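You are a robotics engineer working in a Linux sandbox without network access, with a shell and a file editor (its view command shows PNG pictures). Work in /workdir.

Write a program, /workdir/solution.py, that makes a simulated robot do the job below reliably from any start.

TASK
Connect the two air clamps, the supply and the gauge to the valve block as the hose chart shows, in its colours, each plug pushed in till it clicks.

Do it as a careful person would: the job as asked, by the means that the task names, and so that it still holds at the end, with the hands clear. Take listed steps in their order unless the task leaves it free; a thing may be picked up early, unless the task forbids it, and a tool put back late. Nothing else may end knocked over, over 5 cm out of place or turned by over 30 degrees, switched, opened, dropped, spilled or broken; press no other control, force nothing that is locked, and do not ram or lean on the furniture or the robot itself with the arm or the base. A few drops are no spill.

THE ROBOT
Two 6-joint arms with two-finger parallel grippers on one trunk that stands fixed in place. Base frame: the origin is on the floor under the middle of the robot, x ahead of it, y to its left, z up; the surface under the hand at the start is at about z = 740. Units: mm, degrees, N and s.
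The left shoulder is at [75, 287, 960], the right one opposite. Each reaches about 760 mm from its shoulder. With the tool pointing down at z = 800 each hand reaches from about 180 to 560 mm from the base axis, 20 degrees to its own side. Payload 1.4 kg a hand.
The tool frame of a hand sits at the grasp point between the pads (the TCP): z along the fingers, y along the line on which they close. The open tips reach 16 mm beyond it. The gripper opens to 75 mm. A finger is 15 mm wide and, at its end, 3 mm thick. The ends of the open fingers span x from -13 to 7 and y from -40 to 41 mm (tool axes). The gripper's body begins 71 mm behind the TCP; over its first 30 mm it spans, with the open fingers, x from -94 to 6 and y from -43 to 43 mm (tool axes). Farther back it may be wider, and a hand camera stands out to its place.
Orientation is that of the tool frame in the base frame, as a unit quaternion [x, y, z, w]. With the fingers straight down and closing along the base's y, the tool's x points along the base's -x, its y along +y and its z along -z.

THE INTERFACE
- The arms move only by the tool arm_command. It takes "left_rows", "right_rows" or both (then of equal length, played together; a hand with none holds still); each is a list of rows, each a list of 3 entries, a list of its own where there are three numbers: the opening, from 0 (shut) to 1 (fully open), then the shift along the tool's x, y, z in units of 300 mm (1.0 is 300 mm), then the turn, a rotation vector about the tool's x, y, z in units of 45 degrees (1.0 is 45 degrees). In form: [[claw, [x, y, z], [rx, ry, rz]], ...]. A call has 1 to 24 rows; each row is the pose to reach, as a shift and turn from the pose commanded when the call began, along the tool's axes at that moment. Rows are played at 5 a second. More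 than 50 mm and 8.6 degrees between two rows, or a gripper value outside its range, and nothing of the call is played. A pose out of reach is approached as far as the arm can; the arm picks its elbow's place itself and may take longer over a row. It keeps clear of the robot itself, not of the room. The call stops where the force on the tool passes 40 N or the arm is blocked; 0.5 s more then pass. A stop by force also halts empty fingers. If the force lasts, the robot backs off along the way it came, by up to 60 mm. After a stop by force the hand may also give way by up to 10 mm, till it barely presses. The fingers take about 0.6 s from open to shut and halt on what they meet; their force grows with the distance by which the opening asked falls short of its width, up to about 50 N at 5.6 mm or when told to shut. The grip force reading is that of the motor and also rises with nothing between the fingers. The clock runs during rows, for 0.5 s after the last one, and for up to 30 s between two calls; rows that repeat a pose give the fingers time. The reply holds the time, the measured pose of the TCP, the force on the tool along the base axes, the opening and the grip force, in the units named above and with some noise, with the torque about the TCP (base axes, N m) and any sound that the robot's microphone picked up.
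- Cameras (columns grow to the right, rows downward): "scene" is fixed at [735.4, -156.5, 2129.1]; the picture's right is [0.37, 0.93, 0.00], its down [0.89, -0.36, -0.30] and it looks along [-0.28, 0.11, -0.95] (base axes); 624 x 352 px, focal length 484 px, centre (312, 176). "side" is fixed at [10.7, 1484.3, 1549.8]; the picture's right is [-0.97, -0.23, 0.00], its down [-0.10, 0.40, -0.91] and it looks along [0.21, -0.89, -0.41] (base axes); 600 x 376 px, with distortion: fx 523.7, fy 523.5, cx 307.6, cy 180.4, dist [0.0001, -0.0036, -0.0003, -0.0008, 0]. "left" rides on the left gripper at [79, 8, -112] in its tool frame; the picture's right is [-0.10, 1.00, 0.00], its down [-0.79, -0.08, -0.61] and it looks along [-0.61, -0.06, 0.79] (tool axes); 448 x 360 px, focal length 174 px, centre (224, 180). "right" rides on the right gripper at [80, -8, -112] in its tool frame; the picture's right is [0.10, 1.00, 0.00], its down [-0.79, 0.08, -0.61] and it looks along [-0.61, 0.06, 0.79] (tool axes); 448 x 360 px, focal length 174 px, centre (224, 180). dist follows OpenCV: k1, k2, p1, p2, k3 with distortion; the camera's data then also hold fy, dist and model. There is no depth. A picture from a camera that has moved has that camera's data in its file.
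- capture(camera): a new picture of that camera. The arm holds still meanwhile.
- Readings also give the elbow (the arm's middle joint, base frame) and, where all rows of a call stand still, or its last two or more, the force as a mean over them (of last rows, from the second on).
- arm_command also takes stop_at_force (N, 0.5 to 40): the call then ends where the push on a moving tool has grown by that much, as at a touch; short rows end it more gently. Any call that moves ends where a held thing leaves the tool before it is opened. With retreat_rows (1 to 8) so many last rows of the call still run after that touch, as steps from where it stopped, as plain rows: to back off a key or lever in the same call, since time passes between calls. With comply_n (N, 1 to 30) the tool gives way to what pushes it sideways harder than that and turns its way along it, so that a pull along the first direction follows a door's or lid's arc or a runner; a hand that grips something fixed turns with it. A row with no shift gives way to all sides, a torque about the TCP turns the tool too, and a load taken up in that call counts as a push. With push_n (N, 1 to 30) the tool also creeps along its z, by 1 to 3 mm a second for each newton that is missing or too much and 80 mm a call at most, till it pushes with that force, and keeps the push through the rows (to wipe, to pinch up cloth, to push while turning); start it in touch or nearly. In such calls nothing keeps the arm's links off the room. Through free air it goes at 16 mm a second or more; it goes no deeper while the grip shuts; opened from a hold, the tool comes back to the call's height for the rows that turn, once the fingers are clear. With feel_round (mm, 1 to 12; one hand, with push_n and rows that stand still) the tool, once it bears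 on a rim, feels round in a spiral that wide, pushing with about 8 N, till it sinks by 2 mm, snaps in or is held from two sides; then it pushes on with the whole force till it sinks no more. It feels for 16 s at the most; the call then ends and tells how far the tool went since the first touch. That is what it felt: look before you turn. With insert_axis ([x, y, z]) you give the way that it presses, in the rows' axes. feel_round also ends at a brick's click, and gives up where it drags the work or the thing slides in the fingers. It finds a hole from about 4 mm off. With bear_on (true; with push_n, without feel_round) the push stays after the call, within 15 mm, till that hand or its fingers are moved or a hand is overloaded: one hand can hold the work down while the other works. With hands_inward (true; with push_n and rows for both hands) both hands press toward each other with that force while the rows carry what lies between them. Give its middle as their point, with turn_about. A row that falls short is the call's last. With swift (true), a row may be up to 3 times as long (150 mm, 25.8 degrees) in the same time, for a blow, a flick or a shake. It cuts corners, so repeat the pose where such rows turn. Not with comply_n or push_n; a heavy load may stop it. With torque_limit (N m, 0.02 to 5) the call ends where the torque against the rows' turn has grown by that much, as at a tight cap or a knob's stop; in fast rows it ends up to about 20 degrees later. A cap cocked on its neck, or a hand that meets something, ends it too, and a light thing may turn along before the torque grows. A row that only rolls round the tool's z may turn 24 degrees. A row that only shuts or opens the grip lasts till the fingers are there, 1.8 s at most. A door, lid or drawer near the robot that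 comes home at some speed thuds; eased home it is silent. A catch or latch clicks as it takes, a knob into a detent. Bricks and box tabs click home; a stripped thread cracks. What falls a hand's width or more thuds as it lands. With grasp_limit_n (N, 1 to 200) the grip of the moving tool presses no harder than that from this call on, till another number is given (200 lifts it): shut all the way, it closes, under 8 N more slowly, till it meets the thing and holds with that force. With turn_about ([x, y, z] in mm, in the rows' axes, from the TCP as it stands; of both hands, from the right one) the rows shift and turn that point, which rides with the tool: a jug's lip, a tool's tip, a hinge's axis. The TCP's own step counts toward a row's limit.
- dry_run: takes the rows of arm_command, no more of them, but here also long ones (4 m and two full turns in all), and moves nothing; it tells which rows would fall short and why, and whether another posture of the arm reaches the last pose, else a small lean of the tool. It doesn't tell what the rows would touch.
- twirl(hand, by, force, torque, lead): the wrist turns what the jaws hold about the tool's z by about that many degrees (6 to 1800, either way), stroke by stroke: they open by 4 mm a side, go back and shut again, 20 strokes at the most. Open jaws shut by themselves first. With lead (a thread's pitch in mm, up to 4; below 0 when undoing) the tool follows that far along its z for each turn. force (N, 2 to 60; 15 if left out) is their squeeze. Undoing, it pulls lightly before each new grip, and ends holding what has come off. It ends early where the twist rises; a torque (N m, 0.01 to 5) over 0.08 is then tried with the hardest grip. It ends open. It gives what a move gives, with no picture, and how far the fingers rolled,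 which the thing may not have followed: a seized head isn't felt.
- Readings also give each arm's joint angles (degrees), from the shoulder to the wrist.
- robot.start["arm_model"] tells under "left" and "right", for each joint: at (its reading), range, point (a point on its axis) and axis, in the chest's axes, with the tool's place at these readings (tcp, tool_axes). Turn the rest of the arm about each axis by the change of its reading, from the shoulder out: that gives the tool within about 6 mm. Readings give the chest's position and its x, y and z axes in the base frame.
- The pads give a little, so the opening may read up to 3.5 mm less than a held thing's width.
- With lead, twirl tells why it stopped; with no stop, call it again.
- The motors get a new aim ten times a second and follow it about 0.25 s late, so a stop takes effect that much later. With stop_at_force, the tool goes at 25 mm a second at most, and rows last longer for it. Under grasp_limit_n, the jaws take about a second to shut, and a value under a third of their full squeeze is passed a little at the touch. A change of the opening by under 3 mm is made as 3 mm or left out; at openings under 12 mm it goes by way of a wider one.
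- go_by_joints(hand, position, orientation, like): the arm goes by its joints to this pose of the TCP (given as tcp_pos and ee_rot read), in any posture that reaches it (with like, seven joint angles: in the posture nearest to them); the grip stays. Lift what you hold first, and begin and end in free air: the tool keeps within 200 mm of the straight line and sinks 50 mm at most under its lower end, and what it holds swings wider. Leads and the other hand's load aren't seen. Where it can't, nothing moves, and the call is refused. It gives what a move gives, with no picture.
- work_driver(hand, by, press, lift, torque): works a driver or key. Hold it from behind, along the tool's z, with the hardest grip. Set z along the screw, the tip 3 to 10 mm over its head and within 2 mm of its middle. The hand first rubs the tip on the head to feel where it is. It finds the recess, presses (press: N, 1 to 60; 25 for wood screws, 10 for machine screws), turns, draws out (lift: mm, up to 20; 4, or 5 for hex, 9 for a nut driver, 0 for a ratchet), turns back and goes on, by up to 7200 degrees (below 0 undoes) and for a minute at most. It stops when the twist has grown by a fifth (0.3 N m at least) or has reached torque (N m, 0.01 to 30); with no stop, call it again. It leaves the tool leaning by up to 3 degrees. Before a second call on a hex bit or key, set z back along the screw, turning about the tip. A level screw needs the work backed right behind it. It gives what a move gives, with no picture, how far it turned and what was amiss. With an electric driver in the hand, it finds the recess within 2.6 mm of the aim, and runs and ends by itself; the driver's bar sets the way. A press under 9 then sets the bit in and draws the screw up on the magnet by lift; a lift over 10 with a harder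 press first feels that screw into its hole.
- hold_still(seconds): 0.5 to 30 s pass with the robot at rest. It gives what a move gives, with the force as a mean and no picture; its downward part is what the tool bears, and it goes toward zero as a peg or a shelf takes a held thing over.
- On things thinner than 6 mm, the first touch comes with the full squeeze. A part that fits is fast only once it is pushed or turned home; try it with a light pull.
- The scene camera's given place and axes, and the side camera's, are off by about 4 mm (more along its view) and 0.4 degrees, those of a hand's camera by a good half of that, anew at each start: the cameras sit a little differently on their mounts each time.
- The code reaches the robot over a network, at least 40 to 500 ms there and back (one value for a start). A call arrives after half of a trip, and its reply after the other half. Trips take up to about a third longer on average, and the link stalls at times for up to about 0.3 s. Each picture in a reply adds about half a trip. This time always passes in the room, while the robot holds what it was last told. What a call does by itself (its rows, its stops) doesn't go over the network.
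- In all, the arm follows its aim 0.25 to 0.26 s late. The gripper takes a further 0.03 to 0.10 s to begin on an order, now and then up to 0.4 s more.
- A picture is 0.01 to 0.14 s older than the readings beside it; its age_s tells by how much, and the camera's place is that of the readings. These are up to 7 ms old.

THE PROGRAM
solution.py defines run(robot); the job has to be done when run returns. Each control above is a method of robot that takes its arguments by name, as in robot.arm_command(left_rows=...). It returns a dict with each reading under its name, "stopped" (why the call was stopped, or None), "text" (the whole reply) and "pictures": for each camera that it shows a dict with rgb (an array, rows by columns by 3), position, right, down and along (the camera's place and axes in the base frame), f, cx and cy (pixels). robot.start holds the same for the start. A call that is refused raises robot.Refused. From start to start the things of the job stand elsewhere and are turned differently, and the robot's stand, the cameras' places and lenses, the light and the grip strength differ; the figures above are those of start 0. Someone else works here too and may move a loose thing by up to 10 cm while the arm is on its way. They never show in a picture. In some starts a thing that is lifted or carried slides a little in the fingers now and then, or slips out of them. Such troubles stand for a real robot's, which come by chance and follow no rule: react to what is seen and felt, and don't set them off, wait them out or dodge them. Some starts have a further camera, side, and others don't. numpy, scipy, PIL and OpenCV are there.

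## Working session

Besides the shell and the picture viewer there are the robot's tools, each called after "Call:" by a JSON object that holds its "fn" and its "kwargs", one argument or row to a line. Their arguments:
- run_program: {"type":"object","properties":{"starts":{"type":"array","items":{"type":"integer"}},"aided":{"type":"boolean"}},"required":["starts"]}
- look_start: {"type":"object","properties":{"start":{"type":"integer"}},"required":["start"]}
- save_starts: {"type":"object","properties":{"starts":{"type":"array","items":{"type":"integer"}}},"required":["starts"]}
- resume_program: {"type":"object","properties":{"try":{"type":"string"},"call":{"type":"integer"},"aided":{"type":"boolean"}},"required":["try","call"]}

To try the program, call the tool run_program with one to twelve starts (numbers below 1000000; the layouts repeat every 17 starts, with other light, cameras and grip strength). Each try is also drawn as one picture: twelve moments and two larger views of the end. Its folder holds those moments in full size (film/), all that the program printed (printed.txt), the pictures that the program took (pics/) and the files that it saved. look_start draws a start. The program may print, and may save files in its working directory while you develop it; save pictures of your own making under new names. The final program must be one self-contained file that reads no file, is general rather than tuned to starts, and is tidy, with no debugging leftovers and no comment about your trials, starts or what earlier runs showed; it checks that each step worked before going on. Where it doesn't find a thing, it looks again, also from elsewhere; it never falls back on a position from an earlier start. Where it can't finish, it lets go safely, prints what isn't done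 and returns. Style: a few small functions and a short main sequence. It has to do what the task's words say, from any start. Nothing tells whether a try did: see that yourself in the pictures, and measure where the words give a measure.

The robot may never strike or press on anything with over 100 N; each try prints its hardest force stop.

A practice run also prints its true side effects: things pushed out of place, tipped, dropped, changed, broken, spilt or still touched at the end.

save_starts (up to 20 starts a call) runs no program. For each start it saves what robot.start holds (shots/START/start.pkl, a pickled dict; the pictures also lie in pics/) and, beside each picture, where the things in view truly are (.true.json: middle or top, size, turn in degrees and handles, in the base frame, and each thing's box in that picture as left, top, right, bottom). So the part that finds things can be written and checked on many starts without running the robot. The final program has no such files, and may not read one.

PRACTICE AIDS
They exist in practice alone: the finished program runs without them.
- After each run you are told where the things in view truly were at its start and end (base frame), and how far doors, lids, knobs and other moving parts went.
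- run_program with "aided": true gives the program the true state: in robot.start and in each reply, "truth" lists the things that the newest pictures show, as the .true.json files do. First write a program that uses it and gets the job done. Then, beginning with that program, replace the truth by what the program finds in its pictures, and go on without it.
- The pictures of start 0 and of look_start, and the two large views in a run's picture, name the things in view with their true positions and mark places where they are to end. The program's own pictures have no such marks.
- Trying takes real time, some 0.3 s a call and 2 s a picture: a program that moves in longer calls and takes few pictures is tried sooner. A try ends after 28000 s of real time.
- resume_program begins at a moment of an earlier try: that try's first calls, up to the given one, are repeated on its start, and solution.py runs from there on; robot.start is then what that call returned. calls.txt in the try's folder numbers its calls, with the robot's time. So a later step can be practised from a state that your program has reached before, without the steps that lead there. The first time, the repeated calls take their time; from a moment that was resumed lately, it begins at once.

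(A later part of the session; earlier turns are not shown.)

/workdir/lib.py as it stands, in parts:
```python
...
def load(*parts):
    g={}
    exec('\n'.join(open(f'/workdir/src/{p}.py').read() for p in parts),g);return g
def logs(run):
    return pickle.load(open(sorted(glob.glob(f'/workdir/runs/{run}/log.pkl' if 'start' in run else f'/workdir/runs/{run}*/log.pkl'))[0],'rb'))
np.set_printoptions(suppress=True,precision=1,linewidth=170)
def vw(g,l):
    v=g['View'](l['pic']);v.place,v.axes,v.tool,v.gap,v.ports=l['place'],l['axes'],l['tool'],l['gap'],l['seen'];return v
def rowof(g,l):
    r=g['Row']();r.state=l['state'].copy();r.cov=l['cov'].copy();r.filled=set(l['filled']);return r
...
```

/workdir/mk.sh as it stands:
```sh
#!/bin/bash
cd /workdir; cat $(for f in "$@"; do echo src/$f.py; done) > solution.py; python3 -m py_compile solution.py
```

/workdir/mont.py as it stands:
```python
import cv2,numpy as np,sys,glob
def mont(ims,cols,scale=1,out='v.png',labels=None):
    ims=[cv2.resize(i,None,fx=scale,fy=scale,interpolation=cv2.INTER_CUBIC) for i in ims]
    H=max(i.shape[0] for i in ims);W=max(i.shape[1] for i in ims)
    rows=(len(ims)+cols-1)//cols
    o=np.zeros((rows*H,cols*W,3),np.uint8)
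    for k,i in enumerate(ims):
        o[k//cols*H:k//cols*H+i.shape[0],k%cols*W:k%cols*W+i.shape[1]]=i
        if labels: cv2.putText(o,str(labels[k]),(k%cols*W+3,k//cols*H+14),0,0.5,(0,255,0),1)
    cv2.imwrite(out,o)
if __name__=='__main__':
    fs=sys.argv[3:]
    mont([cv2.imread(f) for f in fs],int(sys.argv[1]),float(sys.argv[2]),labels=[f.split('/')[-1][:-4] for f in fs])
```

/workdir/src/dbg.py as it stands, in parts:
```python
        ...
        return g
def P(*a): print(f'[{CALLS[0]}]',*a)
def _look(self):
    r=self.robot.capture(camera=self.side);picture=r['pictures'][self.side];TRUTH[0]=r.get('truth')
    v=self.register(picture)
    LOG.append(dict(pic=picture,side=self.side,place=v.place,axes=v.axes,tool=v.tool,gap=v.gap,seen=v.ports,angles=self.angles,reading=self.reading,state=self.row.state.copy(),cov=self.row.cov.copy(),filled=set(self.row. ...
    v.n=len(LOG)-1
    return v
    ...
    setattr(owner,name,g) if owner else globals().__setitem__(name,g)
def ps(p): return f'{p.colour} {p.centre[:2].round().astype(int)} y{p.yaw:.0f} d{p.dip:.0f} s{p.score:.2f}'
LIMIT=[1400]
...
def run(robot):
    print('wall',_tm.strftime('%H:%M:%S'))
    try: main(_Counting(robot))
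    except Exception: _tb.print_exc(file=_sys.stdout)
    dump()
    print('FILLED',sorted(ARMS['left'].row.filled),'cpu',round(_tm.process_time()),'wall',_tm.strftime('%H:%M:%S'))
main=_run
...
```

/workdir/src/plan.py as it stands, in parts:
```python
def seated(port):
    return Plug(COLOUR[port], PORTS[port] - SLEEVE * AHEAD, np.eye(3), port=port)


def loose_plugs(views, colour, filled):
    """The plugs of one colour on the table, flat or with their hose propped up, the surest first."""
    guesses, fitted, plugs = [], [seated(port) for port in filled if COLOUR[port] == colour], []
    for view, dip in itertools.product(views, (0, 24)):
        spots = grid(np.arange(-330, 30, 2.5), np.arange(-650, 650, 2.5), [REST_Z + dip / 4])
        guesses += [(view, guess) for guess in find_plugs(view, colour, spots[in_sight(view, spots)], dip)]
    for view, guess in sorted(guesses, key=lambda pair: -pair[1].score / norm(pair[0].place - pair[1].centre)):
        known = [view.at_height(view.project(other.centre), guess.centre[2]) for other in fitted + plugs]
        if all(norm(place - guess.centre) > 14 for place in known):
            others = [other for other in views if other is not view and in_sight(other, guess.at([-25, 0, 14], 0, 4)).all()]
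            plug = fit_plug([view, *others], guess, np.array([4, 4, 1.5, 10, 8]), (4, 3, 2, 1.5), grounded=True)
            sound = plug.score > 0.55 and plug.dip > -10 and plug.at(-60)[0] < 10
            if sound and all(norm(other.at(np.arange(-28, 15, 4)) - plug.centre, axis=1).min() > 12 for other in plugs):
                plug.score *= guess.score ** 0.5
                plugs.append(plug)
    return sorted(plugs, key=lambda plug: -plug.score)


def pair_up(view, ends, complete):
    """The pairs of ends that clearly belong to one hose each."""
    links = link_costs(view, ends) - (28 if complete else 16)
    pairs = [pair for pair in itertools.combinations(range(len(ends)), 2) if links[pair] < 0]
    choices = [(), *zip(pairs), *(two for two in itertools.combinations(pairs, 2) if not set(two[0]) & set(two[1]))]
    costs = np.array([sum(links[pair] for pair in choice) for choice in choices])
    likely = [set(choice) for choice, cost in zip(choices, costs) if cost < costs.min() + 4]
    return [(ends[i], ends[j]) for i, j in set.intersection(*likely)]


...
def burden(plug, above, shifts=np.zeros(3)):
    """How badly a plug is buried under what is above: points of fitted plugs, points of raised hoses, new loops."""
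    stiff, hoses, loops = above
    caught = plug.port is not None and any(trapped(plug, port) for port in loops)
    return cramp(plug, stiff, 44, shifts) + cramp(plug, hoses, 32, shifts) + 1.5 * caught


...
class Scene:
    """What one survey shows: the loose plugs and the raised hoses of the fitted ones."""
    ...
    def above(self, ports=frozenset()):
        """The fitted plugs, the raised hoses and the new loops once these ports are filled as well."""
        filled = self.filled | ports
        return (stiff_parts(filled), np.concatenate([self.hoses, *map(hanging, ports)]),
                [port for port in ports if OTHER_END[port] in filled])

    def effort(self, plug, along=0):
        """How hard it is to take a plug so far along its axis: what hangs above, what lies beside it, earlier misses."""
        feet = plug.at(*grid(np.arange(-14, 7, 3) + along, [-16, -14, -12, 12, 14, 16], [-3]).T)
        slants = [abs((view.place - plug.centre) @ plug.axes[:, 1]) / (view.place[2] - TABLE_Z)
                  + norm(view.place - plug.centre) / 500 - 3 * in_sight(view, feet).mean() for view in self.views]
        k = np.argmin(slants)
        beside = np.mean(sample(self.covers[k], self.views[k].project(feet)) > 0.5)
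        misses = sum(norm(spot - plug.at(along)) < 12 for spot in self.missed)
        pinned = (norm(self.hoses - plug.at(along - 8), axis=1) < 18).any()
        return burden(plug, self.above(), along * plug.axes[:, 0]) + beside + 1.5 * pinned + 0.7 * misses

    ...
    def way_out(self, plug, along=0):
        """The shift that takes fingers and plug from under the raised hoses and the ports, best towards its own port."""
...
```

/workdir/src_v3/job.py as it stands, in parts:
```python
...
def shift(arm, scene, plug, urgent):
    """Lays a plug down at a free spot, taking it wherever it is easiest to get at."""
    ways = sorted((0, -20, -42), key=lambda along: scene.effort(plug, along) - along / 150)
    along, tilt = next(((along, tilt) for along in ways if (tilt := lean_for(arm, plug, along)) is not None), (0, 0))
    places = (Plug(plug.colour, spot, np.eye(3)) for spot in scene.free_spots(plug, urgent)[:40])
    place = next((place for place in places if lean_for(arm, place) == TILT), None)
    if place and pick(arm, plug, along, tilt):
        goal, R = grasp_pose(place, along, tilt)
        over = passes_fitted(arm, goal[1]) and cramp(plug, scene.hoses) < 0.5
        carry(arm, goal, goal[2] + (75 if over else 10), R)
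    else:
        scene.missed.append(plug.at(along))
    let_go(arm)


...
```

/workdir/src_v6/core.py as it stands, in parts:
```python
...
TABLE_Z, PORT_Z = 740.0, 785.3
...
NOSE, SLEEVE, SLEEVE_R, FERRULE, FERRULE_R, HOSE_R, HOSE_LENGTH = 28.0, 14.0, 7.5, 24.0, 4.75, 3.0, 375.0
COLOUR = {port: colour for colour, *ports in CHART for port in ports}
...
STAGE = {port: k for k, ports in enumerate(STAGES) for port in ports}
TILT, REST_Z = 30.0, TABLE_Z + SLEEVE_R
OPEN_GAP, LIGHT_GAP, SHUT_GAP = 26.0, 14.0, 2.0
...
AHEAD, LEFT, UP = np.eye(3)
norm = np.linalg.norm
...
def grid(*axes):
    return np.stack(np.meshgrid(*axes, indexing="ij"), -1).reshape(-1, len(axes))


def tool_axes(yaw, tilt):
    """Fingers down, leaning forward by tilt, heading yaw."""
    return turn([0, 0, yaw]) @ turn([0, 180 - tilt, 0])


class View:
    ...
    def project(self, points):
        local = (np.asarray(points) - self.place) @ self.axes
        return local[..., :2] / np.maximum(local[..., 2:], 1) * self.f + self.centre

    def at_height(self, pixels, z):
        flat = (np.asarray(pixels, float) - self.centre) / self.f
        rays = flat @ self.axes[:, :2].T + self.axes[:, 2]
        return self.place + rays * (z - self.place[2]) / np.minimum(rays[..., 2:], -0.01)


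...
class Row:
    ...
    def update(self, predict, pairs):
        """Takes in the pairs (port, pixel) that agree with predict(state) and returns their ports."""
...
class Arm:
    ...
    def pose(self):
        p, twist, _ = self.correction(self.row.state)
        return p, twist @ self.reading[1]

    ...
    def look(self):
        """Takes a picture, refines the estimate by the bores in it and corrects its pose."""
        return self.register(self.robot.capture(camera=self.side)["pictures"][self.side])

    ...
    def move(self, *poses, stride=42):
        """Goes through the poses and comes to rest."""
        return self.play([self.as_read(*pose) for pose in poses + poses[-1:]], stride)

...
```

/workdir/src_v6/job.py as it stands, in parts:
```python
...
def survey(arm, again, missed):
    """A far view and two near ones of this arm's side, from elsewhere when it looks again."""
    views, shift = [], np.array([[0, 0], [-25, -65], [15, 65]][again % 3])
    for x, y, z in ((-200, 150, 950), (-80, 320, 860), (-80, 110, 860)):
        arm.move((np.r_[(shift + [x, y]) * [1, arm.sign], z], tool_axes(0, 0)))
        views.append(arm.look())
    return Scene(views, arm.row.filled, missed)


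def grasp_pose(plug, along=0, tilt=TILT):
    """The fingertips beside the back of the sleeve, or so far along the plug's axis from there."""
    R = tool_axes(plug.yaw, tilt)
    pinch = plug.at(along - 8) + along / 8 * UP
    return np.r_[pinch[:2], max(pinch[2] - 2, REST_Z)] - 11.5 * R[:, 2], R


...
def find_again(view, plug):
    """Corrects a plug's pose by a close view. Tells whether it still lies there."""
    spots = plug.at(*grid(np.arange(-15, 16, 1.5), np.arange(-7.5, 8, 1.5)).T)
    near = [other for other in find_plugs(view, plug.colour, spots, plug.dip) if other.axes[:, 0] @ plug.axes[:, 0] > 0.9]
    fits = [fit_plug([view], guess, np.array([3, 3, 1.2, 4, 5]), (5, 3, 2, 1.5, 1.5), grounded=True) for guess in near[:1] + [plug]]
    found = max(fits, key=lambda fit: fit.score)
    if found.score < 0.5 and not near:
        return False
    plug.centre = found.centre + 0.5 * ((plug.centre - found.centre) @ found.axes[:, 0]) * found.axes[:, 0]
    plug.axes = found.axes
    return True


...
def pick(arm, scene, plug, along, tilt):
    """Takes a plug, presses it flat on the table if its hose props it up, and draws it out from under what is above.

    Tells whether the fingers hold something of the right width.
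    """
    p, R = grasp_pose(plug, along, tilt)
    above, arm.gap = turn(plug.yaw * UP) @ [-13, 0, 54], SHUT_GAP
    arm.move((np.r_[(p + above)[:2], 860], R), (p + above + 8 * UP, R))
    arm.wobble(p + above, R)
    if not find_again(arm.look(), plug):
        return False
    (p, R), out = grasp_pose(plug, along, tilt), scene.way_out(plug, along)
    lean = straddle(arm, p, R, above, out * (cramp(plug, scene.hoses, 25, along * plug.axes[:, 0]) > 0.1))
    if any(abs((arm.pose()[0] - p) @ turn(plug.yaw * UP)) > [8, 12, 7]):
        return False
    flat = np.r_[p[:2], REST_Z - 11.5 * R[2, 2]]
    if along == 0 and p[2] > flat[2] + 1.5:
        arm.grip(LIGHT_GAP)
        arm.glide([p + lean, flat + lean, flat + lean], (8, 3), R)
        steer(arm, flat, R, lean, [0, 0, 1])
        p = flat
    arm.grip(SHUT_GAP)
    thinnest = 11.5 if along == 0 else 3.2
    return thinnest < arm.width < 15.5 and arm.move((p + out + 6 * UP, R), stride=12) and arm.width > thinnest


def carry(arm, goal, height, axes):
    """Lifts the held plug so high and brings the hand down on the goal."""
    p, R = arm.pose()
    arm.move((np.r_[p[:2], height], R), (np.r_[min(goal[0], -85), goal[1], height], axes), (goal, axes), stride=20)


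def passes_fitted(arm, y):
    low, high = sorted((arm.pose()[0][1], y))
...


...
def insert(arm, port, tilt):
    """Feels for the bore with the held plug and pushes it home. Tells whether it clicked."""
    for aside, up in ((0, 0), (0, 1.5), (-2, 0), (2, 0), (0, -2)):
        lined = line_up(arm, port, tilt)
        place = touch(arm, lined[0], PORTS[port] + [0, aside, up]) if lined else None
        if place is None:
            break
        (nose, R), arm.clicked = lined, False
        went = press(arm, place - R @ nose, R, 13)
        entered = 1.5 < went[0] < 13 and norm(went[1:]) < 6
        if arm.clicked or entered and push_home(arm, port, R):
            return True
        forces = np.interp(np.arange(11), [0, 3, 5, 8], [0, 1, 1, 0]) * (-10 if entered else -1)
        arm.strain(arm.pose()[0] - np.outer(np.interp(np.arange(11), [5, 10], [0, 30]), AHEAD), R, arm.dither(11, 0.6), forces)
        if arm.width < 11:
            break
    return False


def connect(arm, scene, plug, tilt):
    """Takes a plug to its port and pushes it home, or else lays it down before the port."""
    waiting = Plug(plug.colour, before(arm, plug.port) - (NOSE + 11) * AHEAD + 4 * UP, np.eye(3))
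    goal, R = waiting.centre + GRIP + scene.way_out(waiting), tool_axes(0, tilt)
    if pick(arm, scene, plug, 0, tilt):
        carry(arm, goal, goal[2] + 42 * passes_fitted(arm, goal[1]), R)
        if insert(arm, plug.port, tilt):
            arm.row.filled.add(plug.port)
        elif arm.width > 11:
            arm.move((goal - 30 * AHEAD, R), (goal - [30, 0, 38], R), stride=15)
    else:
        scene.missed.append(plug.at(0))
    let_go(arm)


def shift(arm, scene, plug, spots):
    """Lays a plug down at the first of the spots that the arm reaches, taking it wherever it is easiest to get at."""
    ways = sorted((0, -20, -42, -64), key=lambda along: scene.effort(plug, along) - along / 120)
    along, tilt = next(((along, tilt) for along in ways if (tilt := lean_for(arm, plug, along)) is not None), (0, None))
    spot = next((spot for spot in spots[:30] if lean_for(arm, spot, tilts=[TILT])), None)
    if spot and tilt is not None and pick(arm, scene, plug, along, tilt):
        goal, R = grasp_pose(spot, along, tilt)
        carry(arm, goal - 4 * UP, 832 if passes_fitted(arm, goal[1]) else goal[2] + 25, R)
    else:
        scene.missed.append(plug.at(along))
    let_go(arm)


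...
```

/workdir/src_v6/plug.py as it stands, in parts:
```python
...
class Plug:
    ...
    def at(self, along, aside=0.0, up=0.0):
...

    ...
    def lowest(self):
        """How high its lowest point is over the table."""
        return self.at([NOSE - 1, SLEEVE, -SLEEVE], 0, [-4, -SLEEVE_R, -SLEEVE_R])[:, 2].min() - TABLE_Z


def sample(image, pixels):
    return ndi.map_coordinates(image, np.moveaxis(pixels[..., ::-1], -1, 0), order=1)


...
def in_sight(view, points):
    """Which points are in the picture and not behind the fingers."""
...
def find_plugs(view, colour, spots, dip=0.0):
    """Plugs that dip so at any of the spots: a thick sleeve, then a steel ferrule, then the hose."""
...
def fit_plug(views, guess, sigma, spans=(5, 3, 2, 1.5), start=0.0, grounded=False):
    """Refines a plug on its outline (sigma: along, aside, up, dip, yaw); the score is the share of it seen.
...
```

```bash
cd /workdir && cat > t19.py <<'E'
from lib import *
import time
g=load('core','plug','plan');globals().update({k:g[k] for k in g if not k.startswith('__')})
L=logs(sys.argv[1]);c=sys.argv[2]
for k in map(int,sys.argv[3:]):
    V=[vw(g,l) for l in L[k:k+3]];fill=set(L[k+2]['filled']);t=time.time();print('--',k)
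    fitted=[seated(p) for p in fill if COLOUR[p]==c];R=[]
    for view,(z,dip) in itertools.product(V,((REST_Z,0),(REST_Z+6,24),(770,0),(793,0))):
        spots=grid(np.arange(-330,30,2.5),np.arange(-650,650,2.5),[z])
        for guess in find_plugs(view,c,spots[in_sight(view,spots)],dip):
            if any(norm(view.at_height(view.project(o.centre),z)-guess.centre)<14 for o in fitted): continue
            others=[o for o in V if o is not view and in_sight(o,guess.at([-25,0,14],0,4)).all()]
            r=fit_plug([view,*others],guess,np.array([4,4,1.5,10,8]),(4,3,2,1.5),grounded=True) if z<760 else fit_plug([view,*others],guess,np.array([10,10,10,10,8]),(6,4,3,2,1.5))
            if r.score>.55: R.append((r.score*guess.score**.5,f'   {[V.index(v) for v in [view,*others]]} {guess.centre} y{guess.yaw:.0f} {guess.score:.2f} -> {r.centre} y{r.yaw:.0f} d{r.dip:.0f} {r.score:.2f}'))
    for s,l in sorted(R,reverse=True)[:7]: print(l)
E
python3 t19.py 053_start6 red 62 69 81 122 126 130 189;python3 t19.py 053_start6 white 214
```

```text
-- 62
   [2, 0] [-75.   47.5 793. ] y68 0.75 -> [-69.9  59.1 782.4] y67 d-7 0.86
   [2, 0] [-65.  70. 770.] y68 0.66 -> [-67.5  64.5 777.3] y67 d-9 0.90
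   [0, 2] [-75.  50. 793.] y68 0.71 -> [-68.7  57.1 786. ] y67 d-7 0.86
   [0, 2] [-60.  65. 770.] y68 0.58 -> [-66.7  59.4 783.3] y67 d-8 0.87
   [2, 0] [-55.   90.  747.5] y68 0.51 -> [-56.3  89.9 753.8] y68 d-15 0.91
   [2, 0] [-62.5  85.  753.5] y15 0.34 -> [-63.2  83.2 756. ] y22 d30 0.61
-- 69
   [2, 0] [-75.   47.5 793. ] y68 0.69 -> [-71.3  56.8 786.5] y68 d-7 0.86
   [0, 2] [-75.   47.5 793. ] y68 0.67 -> [-70.7  54.4 788.4] y68 d-6 0.86
   [2, 0] [-65.  75. 770.] y68 0.56 -> [-68.8  64.4 780.7] y68 d-7 0.88
   [0, 2] [-60.  70. 770.] y68 0.55 -> [-68.9  57.1 785.9] y68 d-7 0.88
   [2, 0] [-57.5 100.  747.5] y68 0.40 -> [-56.  102.4 751.7] y68 d-12 0.59
   [2, 0] [-65.   90.  753.5] y22 0.27 -> [-63.8  91.7 755.2] y26 d26 0.60
-- 81
   [2, 0] [-75.   47.5 793. ] y68 0.74 -> [-71.7  56.3 787.1] y68 d-7 0.88
   [0, 2] [-77.5  45.  793. ] y68 0.62 -> [-72.5  53.8 786.6] y68 d-6 0.89
   [2, 0] [-67.5  75.  770. ] y68 0.58 -> [-69.6  63.5 781.3] y68 d-7 0.90
   [0, 2] [-62.5  67.5 770. ] y68 0.55 -> [-70.7  56.6 784.1] y68 d-7 0.90
   [2, 0] [-60.  100.  747.5] y68 0.45 -> [-58.9 100.5 751.9] y68 d-13 0.64
   [2, 0] [-67.5  90.  753.5] y22 0.27 -> [-66.8  89.5 756.3] y30 d29 0.69
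-- 122
   [0, 2] [-60.   37.5 770. ] y60 0.76 -> [-69.1  42.9 782.1] y62 d-2 0.98
   [0, 2] [-77.5  47.5 793. ] y60 0.73 -> [-70.4  43.7 783.8] y62 d-2 0.99
   [2] [-75.   47.5 793. ] y60 0.68 -> [-71.6  43.7 783.6] y61 d-0 0.98
   [2] [-65.   37.5 770. ] y60 0.66 -> [-68.6  40.7 777. ] y64 d-3 0.98
   [2, 0] [-57.5  27.5 747.5] y68 0.58 -> [-58.   29.9 753.1] y67 d-8 0.98
   [2, 0] [-60.   25.  753.5] y38 0.66 -> [-57.   30.2 752.3] y54 d10 0.90
   [0, 2] [-50.   25.  753.5] y38 0.58 -> [-48.5  29.  753.6] y52 d11 0.89
-- 126
   [2, 1] [-77.5  45.  793. ] y60 0.73 -> [-73.2  45.1 783.9] y65 d-6 0.94
   [1, 2] [-65.   27.5 770. ] y60 0.51 -> [-72.1  43.1 783.2] y65 d-6 0.94
   [2, 1] [-65.  45. 770.] y60 0.70 -> [-68.3  45.  775.5] y64 d-3 0.71
   [1, 2] [-77.5  55.  793. ] y60 0.56 -> [-77.3  53.2 791.9] y66 d-6 0.75
   [1, 2] [-55.    2.5 753.5] y15 0.71 -> [-57.6   8.8 756.2] y26 d25 0.59
   [2, 1] [-55.   42.5 747.5] y68 0.67 -> [-52.7  43.8 748.5] y63 d-2 0.56
   [0, 1, 2] [-82.5  45.  793. ] y60 0.27 -> [-73.7  46.  784. ] y65 d-6 0.86
-- 130
   [2, 0] [-75.   52.5 793. ] y60 0.61 -> [-73.   43.9 783.7] y60 d1 0.95
   [2, 0] [-67.5  32.5 770. ] y60 0.61 -> [-72.   42.1 781.2] y59 d2 0.95
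   [2, 0] [-62.5  15.  753.5] y30 0.53 -> [-62.5  19.4 753.5] y46 d18 0.92
   [0, 2] [-80.  50. 793.] y60 0.48 -> [-73.3  43.  782.2] y60 d1 0.95
   [0, 2] [-65.  35. 770.] y60 0.48 -> [-72.2  42.  780.7] y60 d1 0.95
   [0, 2] [-57.5  20.  753.5] y30 0.55 -> [-56.5  24.3 754.7] y46 d19 0.86
   [2, 0] [-60.   10.  747.5] y53 0.54 -> [-60.4  14.4 747.2] y61 d-1 0.73
-- 189
   [2, 0, 1] [-102.5   17.5  770. ] y60 0.90 -> [-103.1   17.9  772.4] y63 d-4 0.93
   [1, 0, 2] [-105.   20.  770.] y68 0.83 -> [-104.5   18.7  772.1] y63 d-4 0.92
   [2] [-110.    5.  793.] y60 0.74 -> [-106.3   12.7  780.6] y63 d-2 0.96
   [0, 2] [-115.   10.  793.] y60 0.72 -> [-101.4   18.2  771.6] y63 d-6 0.96
   [0, 1, 2] [-100.    17.5  770. ] y60 0.77 -> [-103.    17.3  773.7] y63 d-4 0.93
   [2, 0, 1] [-95.   30.  747.5] y60 0.90 -> [-96.4  28.9 754.7] y63 d-10 0.81
   [1, 2] [-115.   -12.5  793. ] y68 0.71 -> [-108.8    4.1  782.4] y63 d-3 0.68
-- 214
   [1, 0] [-167.5 -302.5  753.5] y-53 0.98 -> [-167.9 -304.   748.6] y-51 d4 1.00
   [0, 1] [-167.5 -305.   747.5] y-53 0.96 -> [-166.7 -304.8  749. ] y-52 d3 1.00
   [1, 0] [-167.5 -305.   747.5] y-53 0.96 -> [-167.9 -304.1  748.3] y-52 d3 1.00
   [1, 0] [-170. -300.  770.] y-53 0.93 -> [-168.1 -303.8  749.8] y-51 d2 1.00
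   [2] [ -32.5 -197.5  747.5] y0 0.81 -> [ -33.8 -198.6  747.9] y-3 d-1 1.00
   [0, 2] [ -25.  -195.   747.5] y0 0.73 -> [ -28.2 -194.4  750.9] y-5 d6 0.93
   [2] [ -35.  -195.   753.5] y-7 0.58 -> [ -34.7 -197.8  750.1] y-5 d7 1.00
```

```bash
cd /workdir && grep -h -B3 -A3 -E 'left the|leave' runs/053_start{0,10}/printed.txt | cut -c1-190; grep -h -B3 -A1 'passed its limit' runs/053_start*/printed.txt | cut -c1-130
```

```text
[250]    wob 4 [ 3.7  0.2  8.0] F [ 0.0 -1.0  2.2]
[251]    wob 9 [-1.9  0.3 -1.3] F [-0.8  0.4 -0.7]
[252]    wob 11 [-0.8 -1.7  1.0] F [-1.6 -0.3 -0.5]
[253]    ! ['row 2 (left hand): the held thing left the tool']
[254]    wob 11 [-0.4 -1.3  4.1] F [-1.7 -0.8  3.1]
[255]    wob 9 [ 0.3 -0.9  8.0] F [-0.2 -1.3  5.8]
[257]   pick (0, 30.0) True [-102.3  374.6  762.0] [  0.3   0.0  96.9] w13.7 t407
--
[228]    wob 4 [-3.6  3.8  3.1] F [-2.2  3.3  0.6]
[229]    wob 9 [-0.2 -0.5  0.6] F [ 0.2  1.2  0.2]
[230]    wob 11 [-1.1  1.4  1.1] F [-0.9  0.3  0.8]
[231]    ! ['row 2 (left hand): the held thing left the tool']
[232]    wob 11 [ 0.7 -0.1  2.1] F [-0.1 -1.0  1.3]
[234]   pick (0, 30.0) True [-99.3 -47.6 760.1] [ -0.0  -0.1 -58.8] w13.4 t339
[235]   carry [-77.0  69.0 792.3] 834 err [-1.2 -6.0 10.0] w 13.4
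--
[384]    wob 4 [-0.4  1.8  6.2] F [-0.4  1.1  0.5]
[385]    wob 9 [-0.2  0.6 -0.6] F [ 0.2  1.3 -0.1]
[386]    wob 11 [-1.5  1.4  0.5] F [ 0.0  1.7  0.5]
[387]    ! ['row 2 (right hand): the held thing left the tool']
[388]    wob 11 [-0.2  0.6  1.6] F [ 0.2 -0.3  2.7]
[390]   pick (0, 30.0) True [-107.5 -293.1  759.7] [  0.1  -0.1 -50.7] w13.6 t608
[391]   carry [ -77.0 -201.0  792.3] 834 err [-4.3 -5.7 -0.1] w 13.6
[367]    wob 9 [-4.8 -2.3  4.0] F [-7.8 -4.6 13.2]
[367]    aside [ 0  0  0] lean [ 2.1  0.9 -2.0]
[369]   pick (0, 30.0) True [-163.8  -86.4  759.6] [  0.1   0.6  28.0] w13.7 t595
[370]    ! ['row 15 (right hand): the force on the tool passed its limit at 40 N (the readings are from after the stop)']
[370]   carry [-121.9   13.6  753.5] 832 err [-0.3  3.3  8.3] w 13.7
--
[422]    out [  0 -12   0]
[423]    wob 4 [-2.4 -1.5  3.7] F [-0.7 -0.6  2.2]
[424]    wob 9 [-1.7 -0.8 -0.6] F [-0.8  0.0 -0.1]
[425]    ! ['row 11 (right hand): the force on the tool passed its limit at 40 N (the readings are from after the stop)']
[425]    wob 11 [-3.0 -0.0  0.8] F [-1.5 -0.2  3.2]
--
[176]    again blue [-175  107] y-62 d1 s0.53 pic 36
[177]    wob 4 [-4.9  3.9  1.0] F [-2.4  1.9  1.4]
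[178]    wob 9 [-0.0  2.8 -0.0] F [ 1.4 -1.2 -0.5]
[179]    ! ['row 10 (left hand): the force on the tool passed its limit at 40 N (the readings are from after the stop)']
[179]    wob 11 [ 2.6  2.3  3.4] F [-0.3  0.1  0.1]
--
[471]    wob 4 [-3.3 -1.7  6.1] F [-1.7 -1.5  1.1]
[472]    wob 9 [ 1.2  1.4  4.1] F [-0.5  0.0 -0.7]
[473]    wob 11 [-1.2 -0.9  5.0] F [-1.2 -0.6  1.8]
[474]    ! ['row 6 (right hand): the force on the tool passed its limit at 40 N (the readings are from after the stop)']
[474]    wob 9 [ 0.8 -1.3  5.8] F [-0.4  0.0  2.2]
```

```bash
cd /workdir && cp src/plan.py plan_old.py && python3 - <<'E'
def sub(f,a,b):
    s=open(f'src/{f}.py').read();assert s.count(a)==1,(f,a,s.count(a));open(f'src/{f}.py','w').write(s.replace(a,b))
s=open('src/plan.py').read()
a=s.index('def loose_plugs');b=s.index('def pair_up')
s=s[:a]+'''def behind(view, plug, others):
    """Whether one of the others shows in the view where this plug does."""
    return any(norm(view.at_height(view.project(other.centre), plug.centre[2]) - plug.centre) < 14 for other in others)


def sightings(views, view, colour, fitted):
    """What may be a loose plug in one view, checked in the others: flat, propped up by its hose, or on top of hoses."""
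    for z, dip in [(REST_Z, 0), (REST_Z + 6, 24), (PORT_Z - 2, 0)]:
        spots = grid(np.arange(-330, 30, 2.5), np.arange(-650, 650, 2.5), [z])
        for guess in find_plugs(view, colour, spots[in_sight(view, spots)], dip):
            if behind(view, guess, fitted):
                continue
            others = [other for other in views if other is not view and in_sight(other, guess.at([-25, 0, 14], 0, 4)).all()]
            sigma = np.array([10, 10, 10, 10, 8] if guess.raised else [4, 4, 1.5, 10, 8])
            plug = fit_plug([view, *others], guess, sigma, (6, 4, 3, 2, 1.5)[not guess.raised:], grounded=not guess.raised)
            if guess.raised:
                sound = plug.raised and plug.score > 0.7 and plug.centre[0] < -25 and others and guess.score > 0.4
            else:
                sound = plug.score > 0.55 and plug.dip > -10 and plug.at(-60)[0] < 10
            if sound:
                plug.score *= guess.score ** 0.5
                yield view, plug


def loose_plugs(views, colour, filled):
    """The plugs of one colour that are not fitted, the surest first."""
    fitted, plugs = [seated(port) for port in filled if COLOUR[port] == colour], []
    seen = [sighting for view in views for sighting in sightings(views, view, colour, fitted)]
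    for view, plug in sorted(seen, key=lambda pair: -pair[1].score ** 4 / norm(pair[0].place - pair[1].centre * [1, 1, 0] - TABLE_Z * UP)):
        bodies = np.reshape([other.at(np.arange(-28, 15, 4)) for other in plugs], (-1, 3))
        if not behind(view, plug, plugs) and all(norm(bodies - plug.centre, axis=1) > 12):
            plugs.append(plug)
    return sorted(plugs, key=lambda plug: -plug.score)


'''+s[b:]
open('src/plan.py','w').write(s)
sub('plug','''[-4, -SLEEVE_R, -SLEEVE_R])[:, 2].min() - TABLE_Z
''','''[-4, -SLEEVE_R, -SLEEVE_R])[:, 2].min() - TABLE_Z

    @property
    def raised(self):
        return self.lowest > 15
''')
E
cat > t20.py <<'E'
from lib import *
import time,os
g=load('core','plug','plan');globals().update({k:g[k] for k in g if not k.startswith('__')})
h=load('core','plug','../plan_old')
for run in sys.argv[2:]:
  L=logs(run)
  ks=[i for i in range(len(L)-2) if all(l.get('tag')=='survey' for l in L[i:i+3]) and L[i]['tool'][0][2]>920]
  for k in ks[::int(sys.argv[1])]:
    V=[vw(g,l) for l in L[k:k+3]];fill=set(L[k+2]['filled']);out='';sg=1 if L[k]['side']=='left' else -1
    for c in('red','blue','yellow','white'):
        if all(p in fill for p in range(12) if COLOUR[p]==c): continue
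        N=g['loose_plugs'](V,c,fill);O=h['loose_plugs'](V,c,fill)
        f=lambda p:f'{c[0]}({p.centre[0]:.0f},{p.centre[1]:.0f},{p.centre[2]:.0f})y{p.yaw:.0f}d{p.dip:.0f}s{p.score:.2f} '
        out+=''.join('+'+f(p) for p in N if sg*p.centre[1]>-120 and all(norm(p.centre-q.centre)>7 for q in O))+''.join('-'+f(p) for p in O if sg*p.centre[1]>-120 and all(norm(p.centre-q.centre)>7 for q in N))
    if out: print(run[-7:],k,out,flush=True)
E
export OMP_NUM_THREADS=1 OPENBLAS_NUM_THREADS=1; time ( python3 t20.py 2 052_start4 053_start0 053_start3 053_start10 > o1.txt & python3 t20.py 3 053_start6 053_start13 053_start16 > o2.txt; wait ); cat o1.txt o2.txt | cut -c1-260
```

```text
_start6 49 +r(-69,50,779)y65d-7s0.81 -r(-58,40,753)y67d-10s0.53 
_start6 62 +r(-69,61,780)y67d-8s0.74 -r(-63,83,756)y22d30s0.36 
_start6 73 +r(-70,58,783)y67d-7s0.79 -r(-41,86,750)y66d-8s0.41 -r(-63,81,757)y21d31s0.38 
_start6 85 +r(-70,59,782)y67d-7s0.79 -r(-65,80,757)y24d33s0.36 
_start6 96 +r(-70,58,782)y67d-8s0.76 -r(-64,81,757)y23d32s0.38 
_start6 108 +r(-68,59,776)y67d-8s0.83 -r(-66,76,757)y26d34s0.35 
_start6 117 +r(-69,61,782)y67d-8s0.78 -r(-58,76,758)y12d28s0.32 
_start6 130 +r(-73,43,782)y60d1s0.76 -r(-63,19,753)y46d18s0.67 
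_start6 141 +r(-72,43,782)y60d1s0.75 -r(-62,18,753)y45d18s0.67 
_start6 153 +r(-72,42,781)y61d-0s0.75 -r(-62,19,752)y51d12s0.74 
_start6 165 +r(-73,43,782)y60d1s0.75 -r(-63,19,753)y50d13s0.71 
_start6 177 +r(-72,42,781)y61d-1s0.75 -r(-62,19,753)y51d12s0.75 
_start6 189 +r(-104,16,775)y63d-3s0.88 -r(-96,29,755)y63d-10s0.77 
start16 21 +b(-48,247,781)y-2d3s0.49 
start16 33 +b(-32,246,783)y-3d1s0.59 
real	2m8.702s
user	3m47.986s
sys	0m1.305s
```

```bash
cd /workdir && cat > ed.py <<'E'
def sub(f,a,b):
    s=open(f'/workdir/src/{f}.py').read();assert s.count(a)==1,(f,a,s.count(a));open(f'/workdir/src/{f}.py','w').write(s.replace(a,b))
E
python3 - <<'E'
from ed import sub
sub('plan','''    for view, plug in sorted(seen, key=lambda pair: -pair[1].score ** 4 / norm(pair[0].place - pair[1].centre * [1, 1, 0] - TABLE_Z * UP)):
        bodies = np.reshape([other.at(np.arange(-28, 15, 4)) for other in plugs], (-1, 3))
''','''    doubts = [norm(view.place - np.r_[plug.centre[:2], TABLE_Z]) / plug.score ** 4 for view, plug in seen]
    for view, plug in (seen[k] for k in np.argsort(doubts)):
        bodies = np.reshape([other.at(np.arange(-28, 15, 4)) for other in plugs + fitted], (-1, 3))
''')
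sub('plan','''    stiff, hoses, loops = above
''','''    if plug.raised:
        return np.zeros(shifts.shape[:-1])
    stiff, hoses, loops = above
''')
sub('plan','''        pinned = (norm(self.hoses - plug.at(along - 8), axis=1) < 18).any()
''','''        pinned = not plug.raised and (norm(self.hoses - plug.at(along - 8), axis=1) < 18).any()
''')
sub('job','''        arm.move((np.r_[(shift + [x, y]) * [1, arm.sign], z], tool_axes(0, 0)))
        views.append(arm.look())
''','''        place = np.r_[(shift + [x, y]) * [1, arm.sign], z]
        arm.move((place, tool_axes(0, 0)))
        if arm.angles[3] > WRIST_BEND:
            arm.move((place - 12 * AHEAD, tool_axes(0, 10)))
        views.append(arm.look())
''')
sub('core','''TILT, REST_Z = 30.0, TABLE_Z + SLEEVE_R''','''TILT, WRIST_BEND, REST_Z = 30.0, 79.0, TABLE_Z + SLEEVE_R''')
sub('job','''    fits = [fit_plug([view], guess, np.array([3, 3, 1.2, 4, 5]), (5, 3, 2, 1.5, 1.5), grounded=True) for guess in near[:1] + [plug]]
''','''    sigma = np.array([3, 3, 4 if plug.raised else 1.2, 4, 5])
    fits = [fit_plug([view], guess, sigma, (5, 3, 2, 1.5, 1.5), grounded=not plug.raised) for guess in near[:1] + [plug]]
''')
sub('job','''    (p, R), out = grasp_pose(plug, along, tilt), scene.way_out(plug, along)
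''','''    (p, R), out = grasp_pose(plug, along, tilt), 0 * UP if plug.raised else scene.way_out(plug, along)
''')
sub('job','''    if along == 0 and p[2] > flat[2] + 1.5:''','''    if along == 0 and p[2] > flat[2] + 1.5 and not plug.raised:''')
sub('job','''    p, R = arm.pose()
    arm.move((np.r_[p[:2], height], R), (np.r_[min(goal[0], -85), goal[1], height], axes), (goal, axes), stride=20)
''','''    p, R = arm.pose()
    way = (np.r_[p[:2], max(height, p[2])], R), (np.r_[min(goal[0], -85), goal[1], height], axes), (goal, axes)
    any(arm.move(*way[k:], stride=20) for k in range(len(way)))
''')
sub('job','''        carry(arm, goal, goal[2] + 42 * passes_fitted(arm, goal[1]), R)
''','''        over = passes_fitted(arm, goal[1])
        if over and plug.mate.port not in scene.filled and plug.yaw * np.sign(plug.centre[1] - goal[1]) > 20:
            arm.move((arm.pose()[0] + 5 * UP, R))
        carry(arm, goal, goal[2] + 42 * over, R)
''')
sub('job','goal - 4 * UP, 832','goal - 2 * UP, 832')
sub('job','((0, 0), (0, 1.5), (-2, 0), (2, 0), (0, -2))','((0, 0.8), (0, 2.3), (2.2, 1.5), (-2.2, 1.5), (0, 4), (0, -1.5))')
sub('dbg','''def P(*a): print(f'[{CALLS[0]}]',*a)''','''_F=open('dbg.txt','w');_print=print
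def print(*a,**k): _print(*a,file=_F,flush=True)
def P(*a): print(f'[{CALLS[0]}]',*a)''')
sub('dbg','_tb.print_exc(file=_sys.stdout)','_tb.print_exc(file=_F)')
sub('dbg','''    print('FILLED',sorted''','''    _print('FILLED',len(ARMS['left'].row.filled))
    print('FILLED',sorted''')
sub('dbg',"""d{p.dip:.0f} s{p.score:.2f}'""","""d{p.dip:.0f} s{p.score:.2f}'+(f' RAISED{p.centre[2]:.0f}' if p.raised else '')""")
sub('dbg',"LOG.append(dict(pic=picture,","LOG.append(dict(pic=dict(picture,rgb=cv2.imencode('.png',picture['rgb'])[1]),")
s=open('lib.py').read()
s=s.replace("    return pickle.load(open(sorted(","    L=pickle.load(open(sorted(").replace("[0],'rb'))\nnp.set","""[0],'rb'))
    for l in L:
        if l['pic']['rgb'].ndim<3: l['pic']['rgb']=cv2.imdecode(l['pic']['rgb'],1)
    return L
np.set""")
open('lib.py','w').write(s)
E
./mk.sh core plug plan job dbg; python3 t13.py 053_start6 62 122; python3 t13.py 053_start16 21
```

```text
-- 62 [0, 1, 2, 3, 4, 5, 10] r(-69,61,67)>6:1.0 b(-70,-151,5)>7:0.0 w(-62,-299,-33)>8:0.0 b(-105,-306,-23)>9:1.6 w(-112,-377,-32)>11:2.6
     next 6 e1.00 out [ 0 -3] 
-- 122 [0, 1, 2, 3, 4, 5, 7, 10] r(-69,43,63)>6
-- 21 [1, 10] y(-48,406,6)>0:2.8 y(-40,308,6)>3:0.4 r(-81,168,9)>None r(-41,156,8)>2:0.1 b(-158,91,-44)>None b(-129,73,-43)>5:0.2 r(-29,60,8)>4:1.1
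     next 5 e0.19 out [0 0] b91 h1.0 g0.96>(-80,115,0) | r60 h0.8 g0.36>(-110,-30,-38) | r156 h0.8 g-0.05>(-80,126,0)
```

```bash
cd /workdir && python3 - <<'E'
from ed import sub
sub('job','''    any(arm.move(*way[k:], stride=20) for k in range(len(way)))
''','''    for k in range(len(way)):
        if arm.move(*way[k:], stride=20):
            break
''')
from lib import *
g=load('core','plug','plan');globals().update({k:g[k] for k in g if not k.startswith('__')})
L=logs('053_start6');k=62
V=[vw(g,l) for l in L[k:k+3]];sc=Scene(V,set(L[k+2]['filled']),[])
p=[p for p in sc.plugs if p.port==6][0];print(p.centre,p.lowest,p.raised,burden(p,sc.above()),sc.effort(p),sc.effort(p,-20))
feet = p.at(*grid(np.arange(-14, 7, 3), [-16, -14, -12, 12, 14, 16], [-3]).T)
for v,c in zip(V,sc.covers): print(np.mean(sample(c,v.project(feet))>.5),in_sight(v,feet).mean())
E
```

```text
[-68.9  61.3 780.4] 30.984169993706814 True 0.0 1.0 0.8571428571428571
0.2857142857142857 1.0
0.0 0.0
1.0 1.0
```

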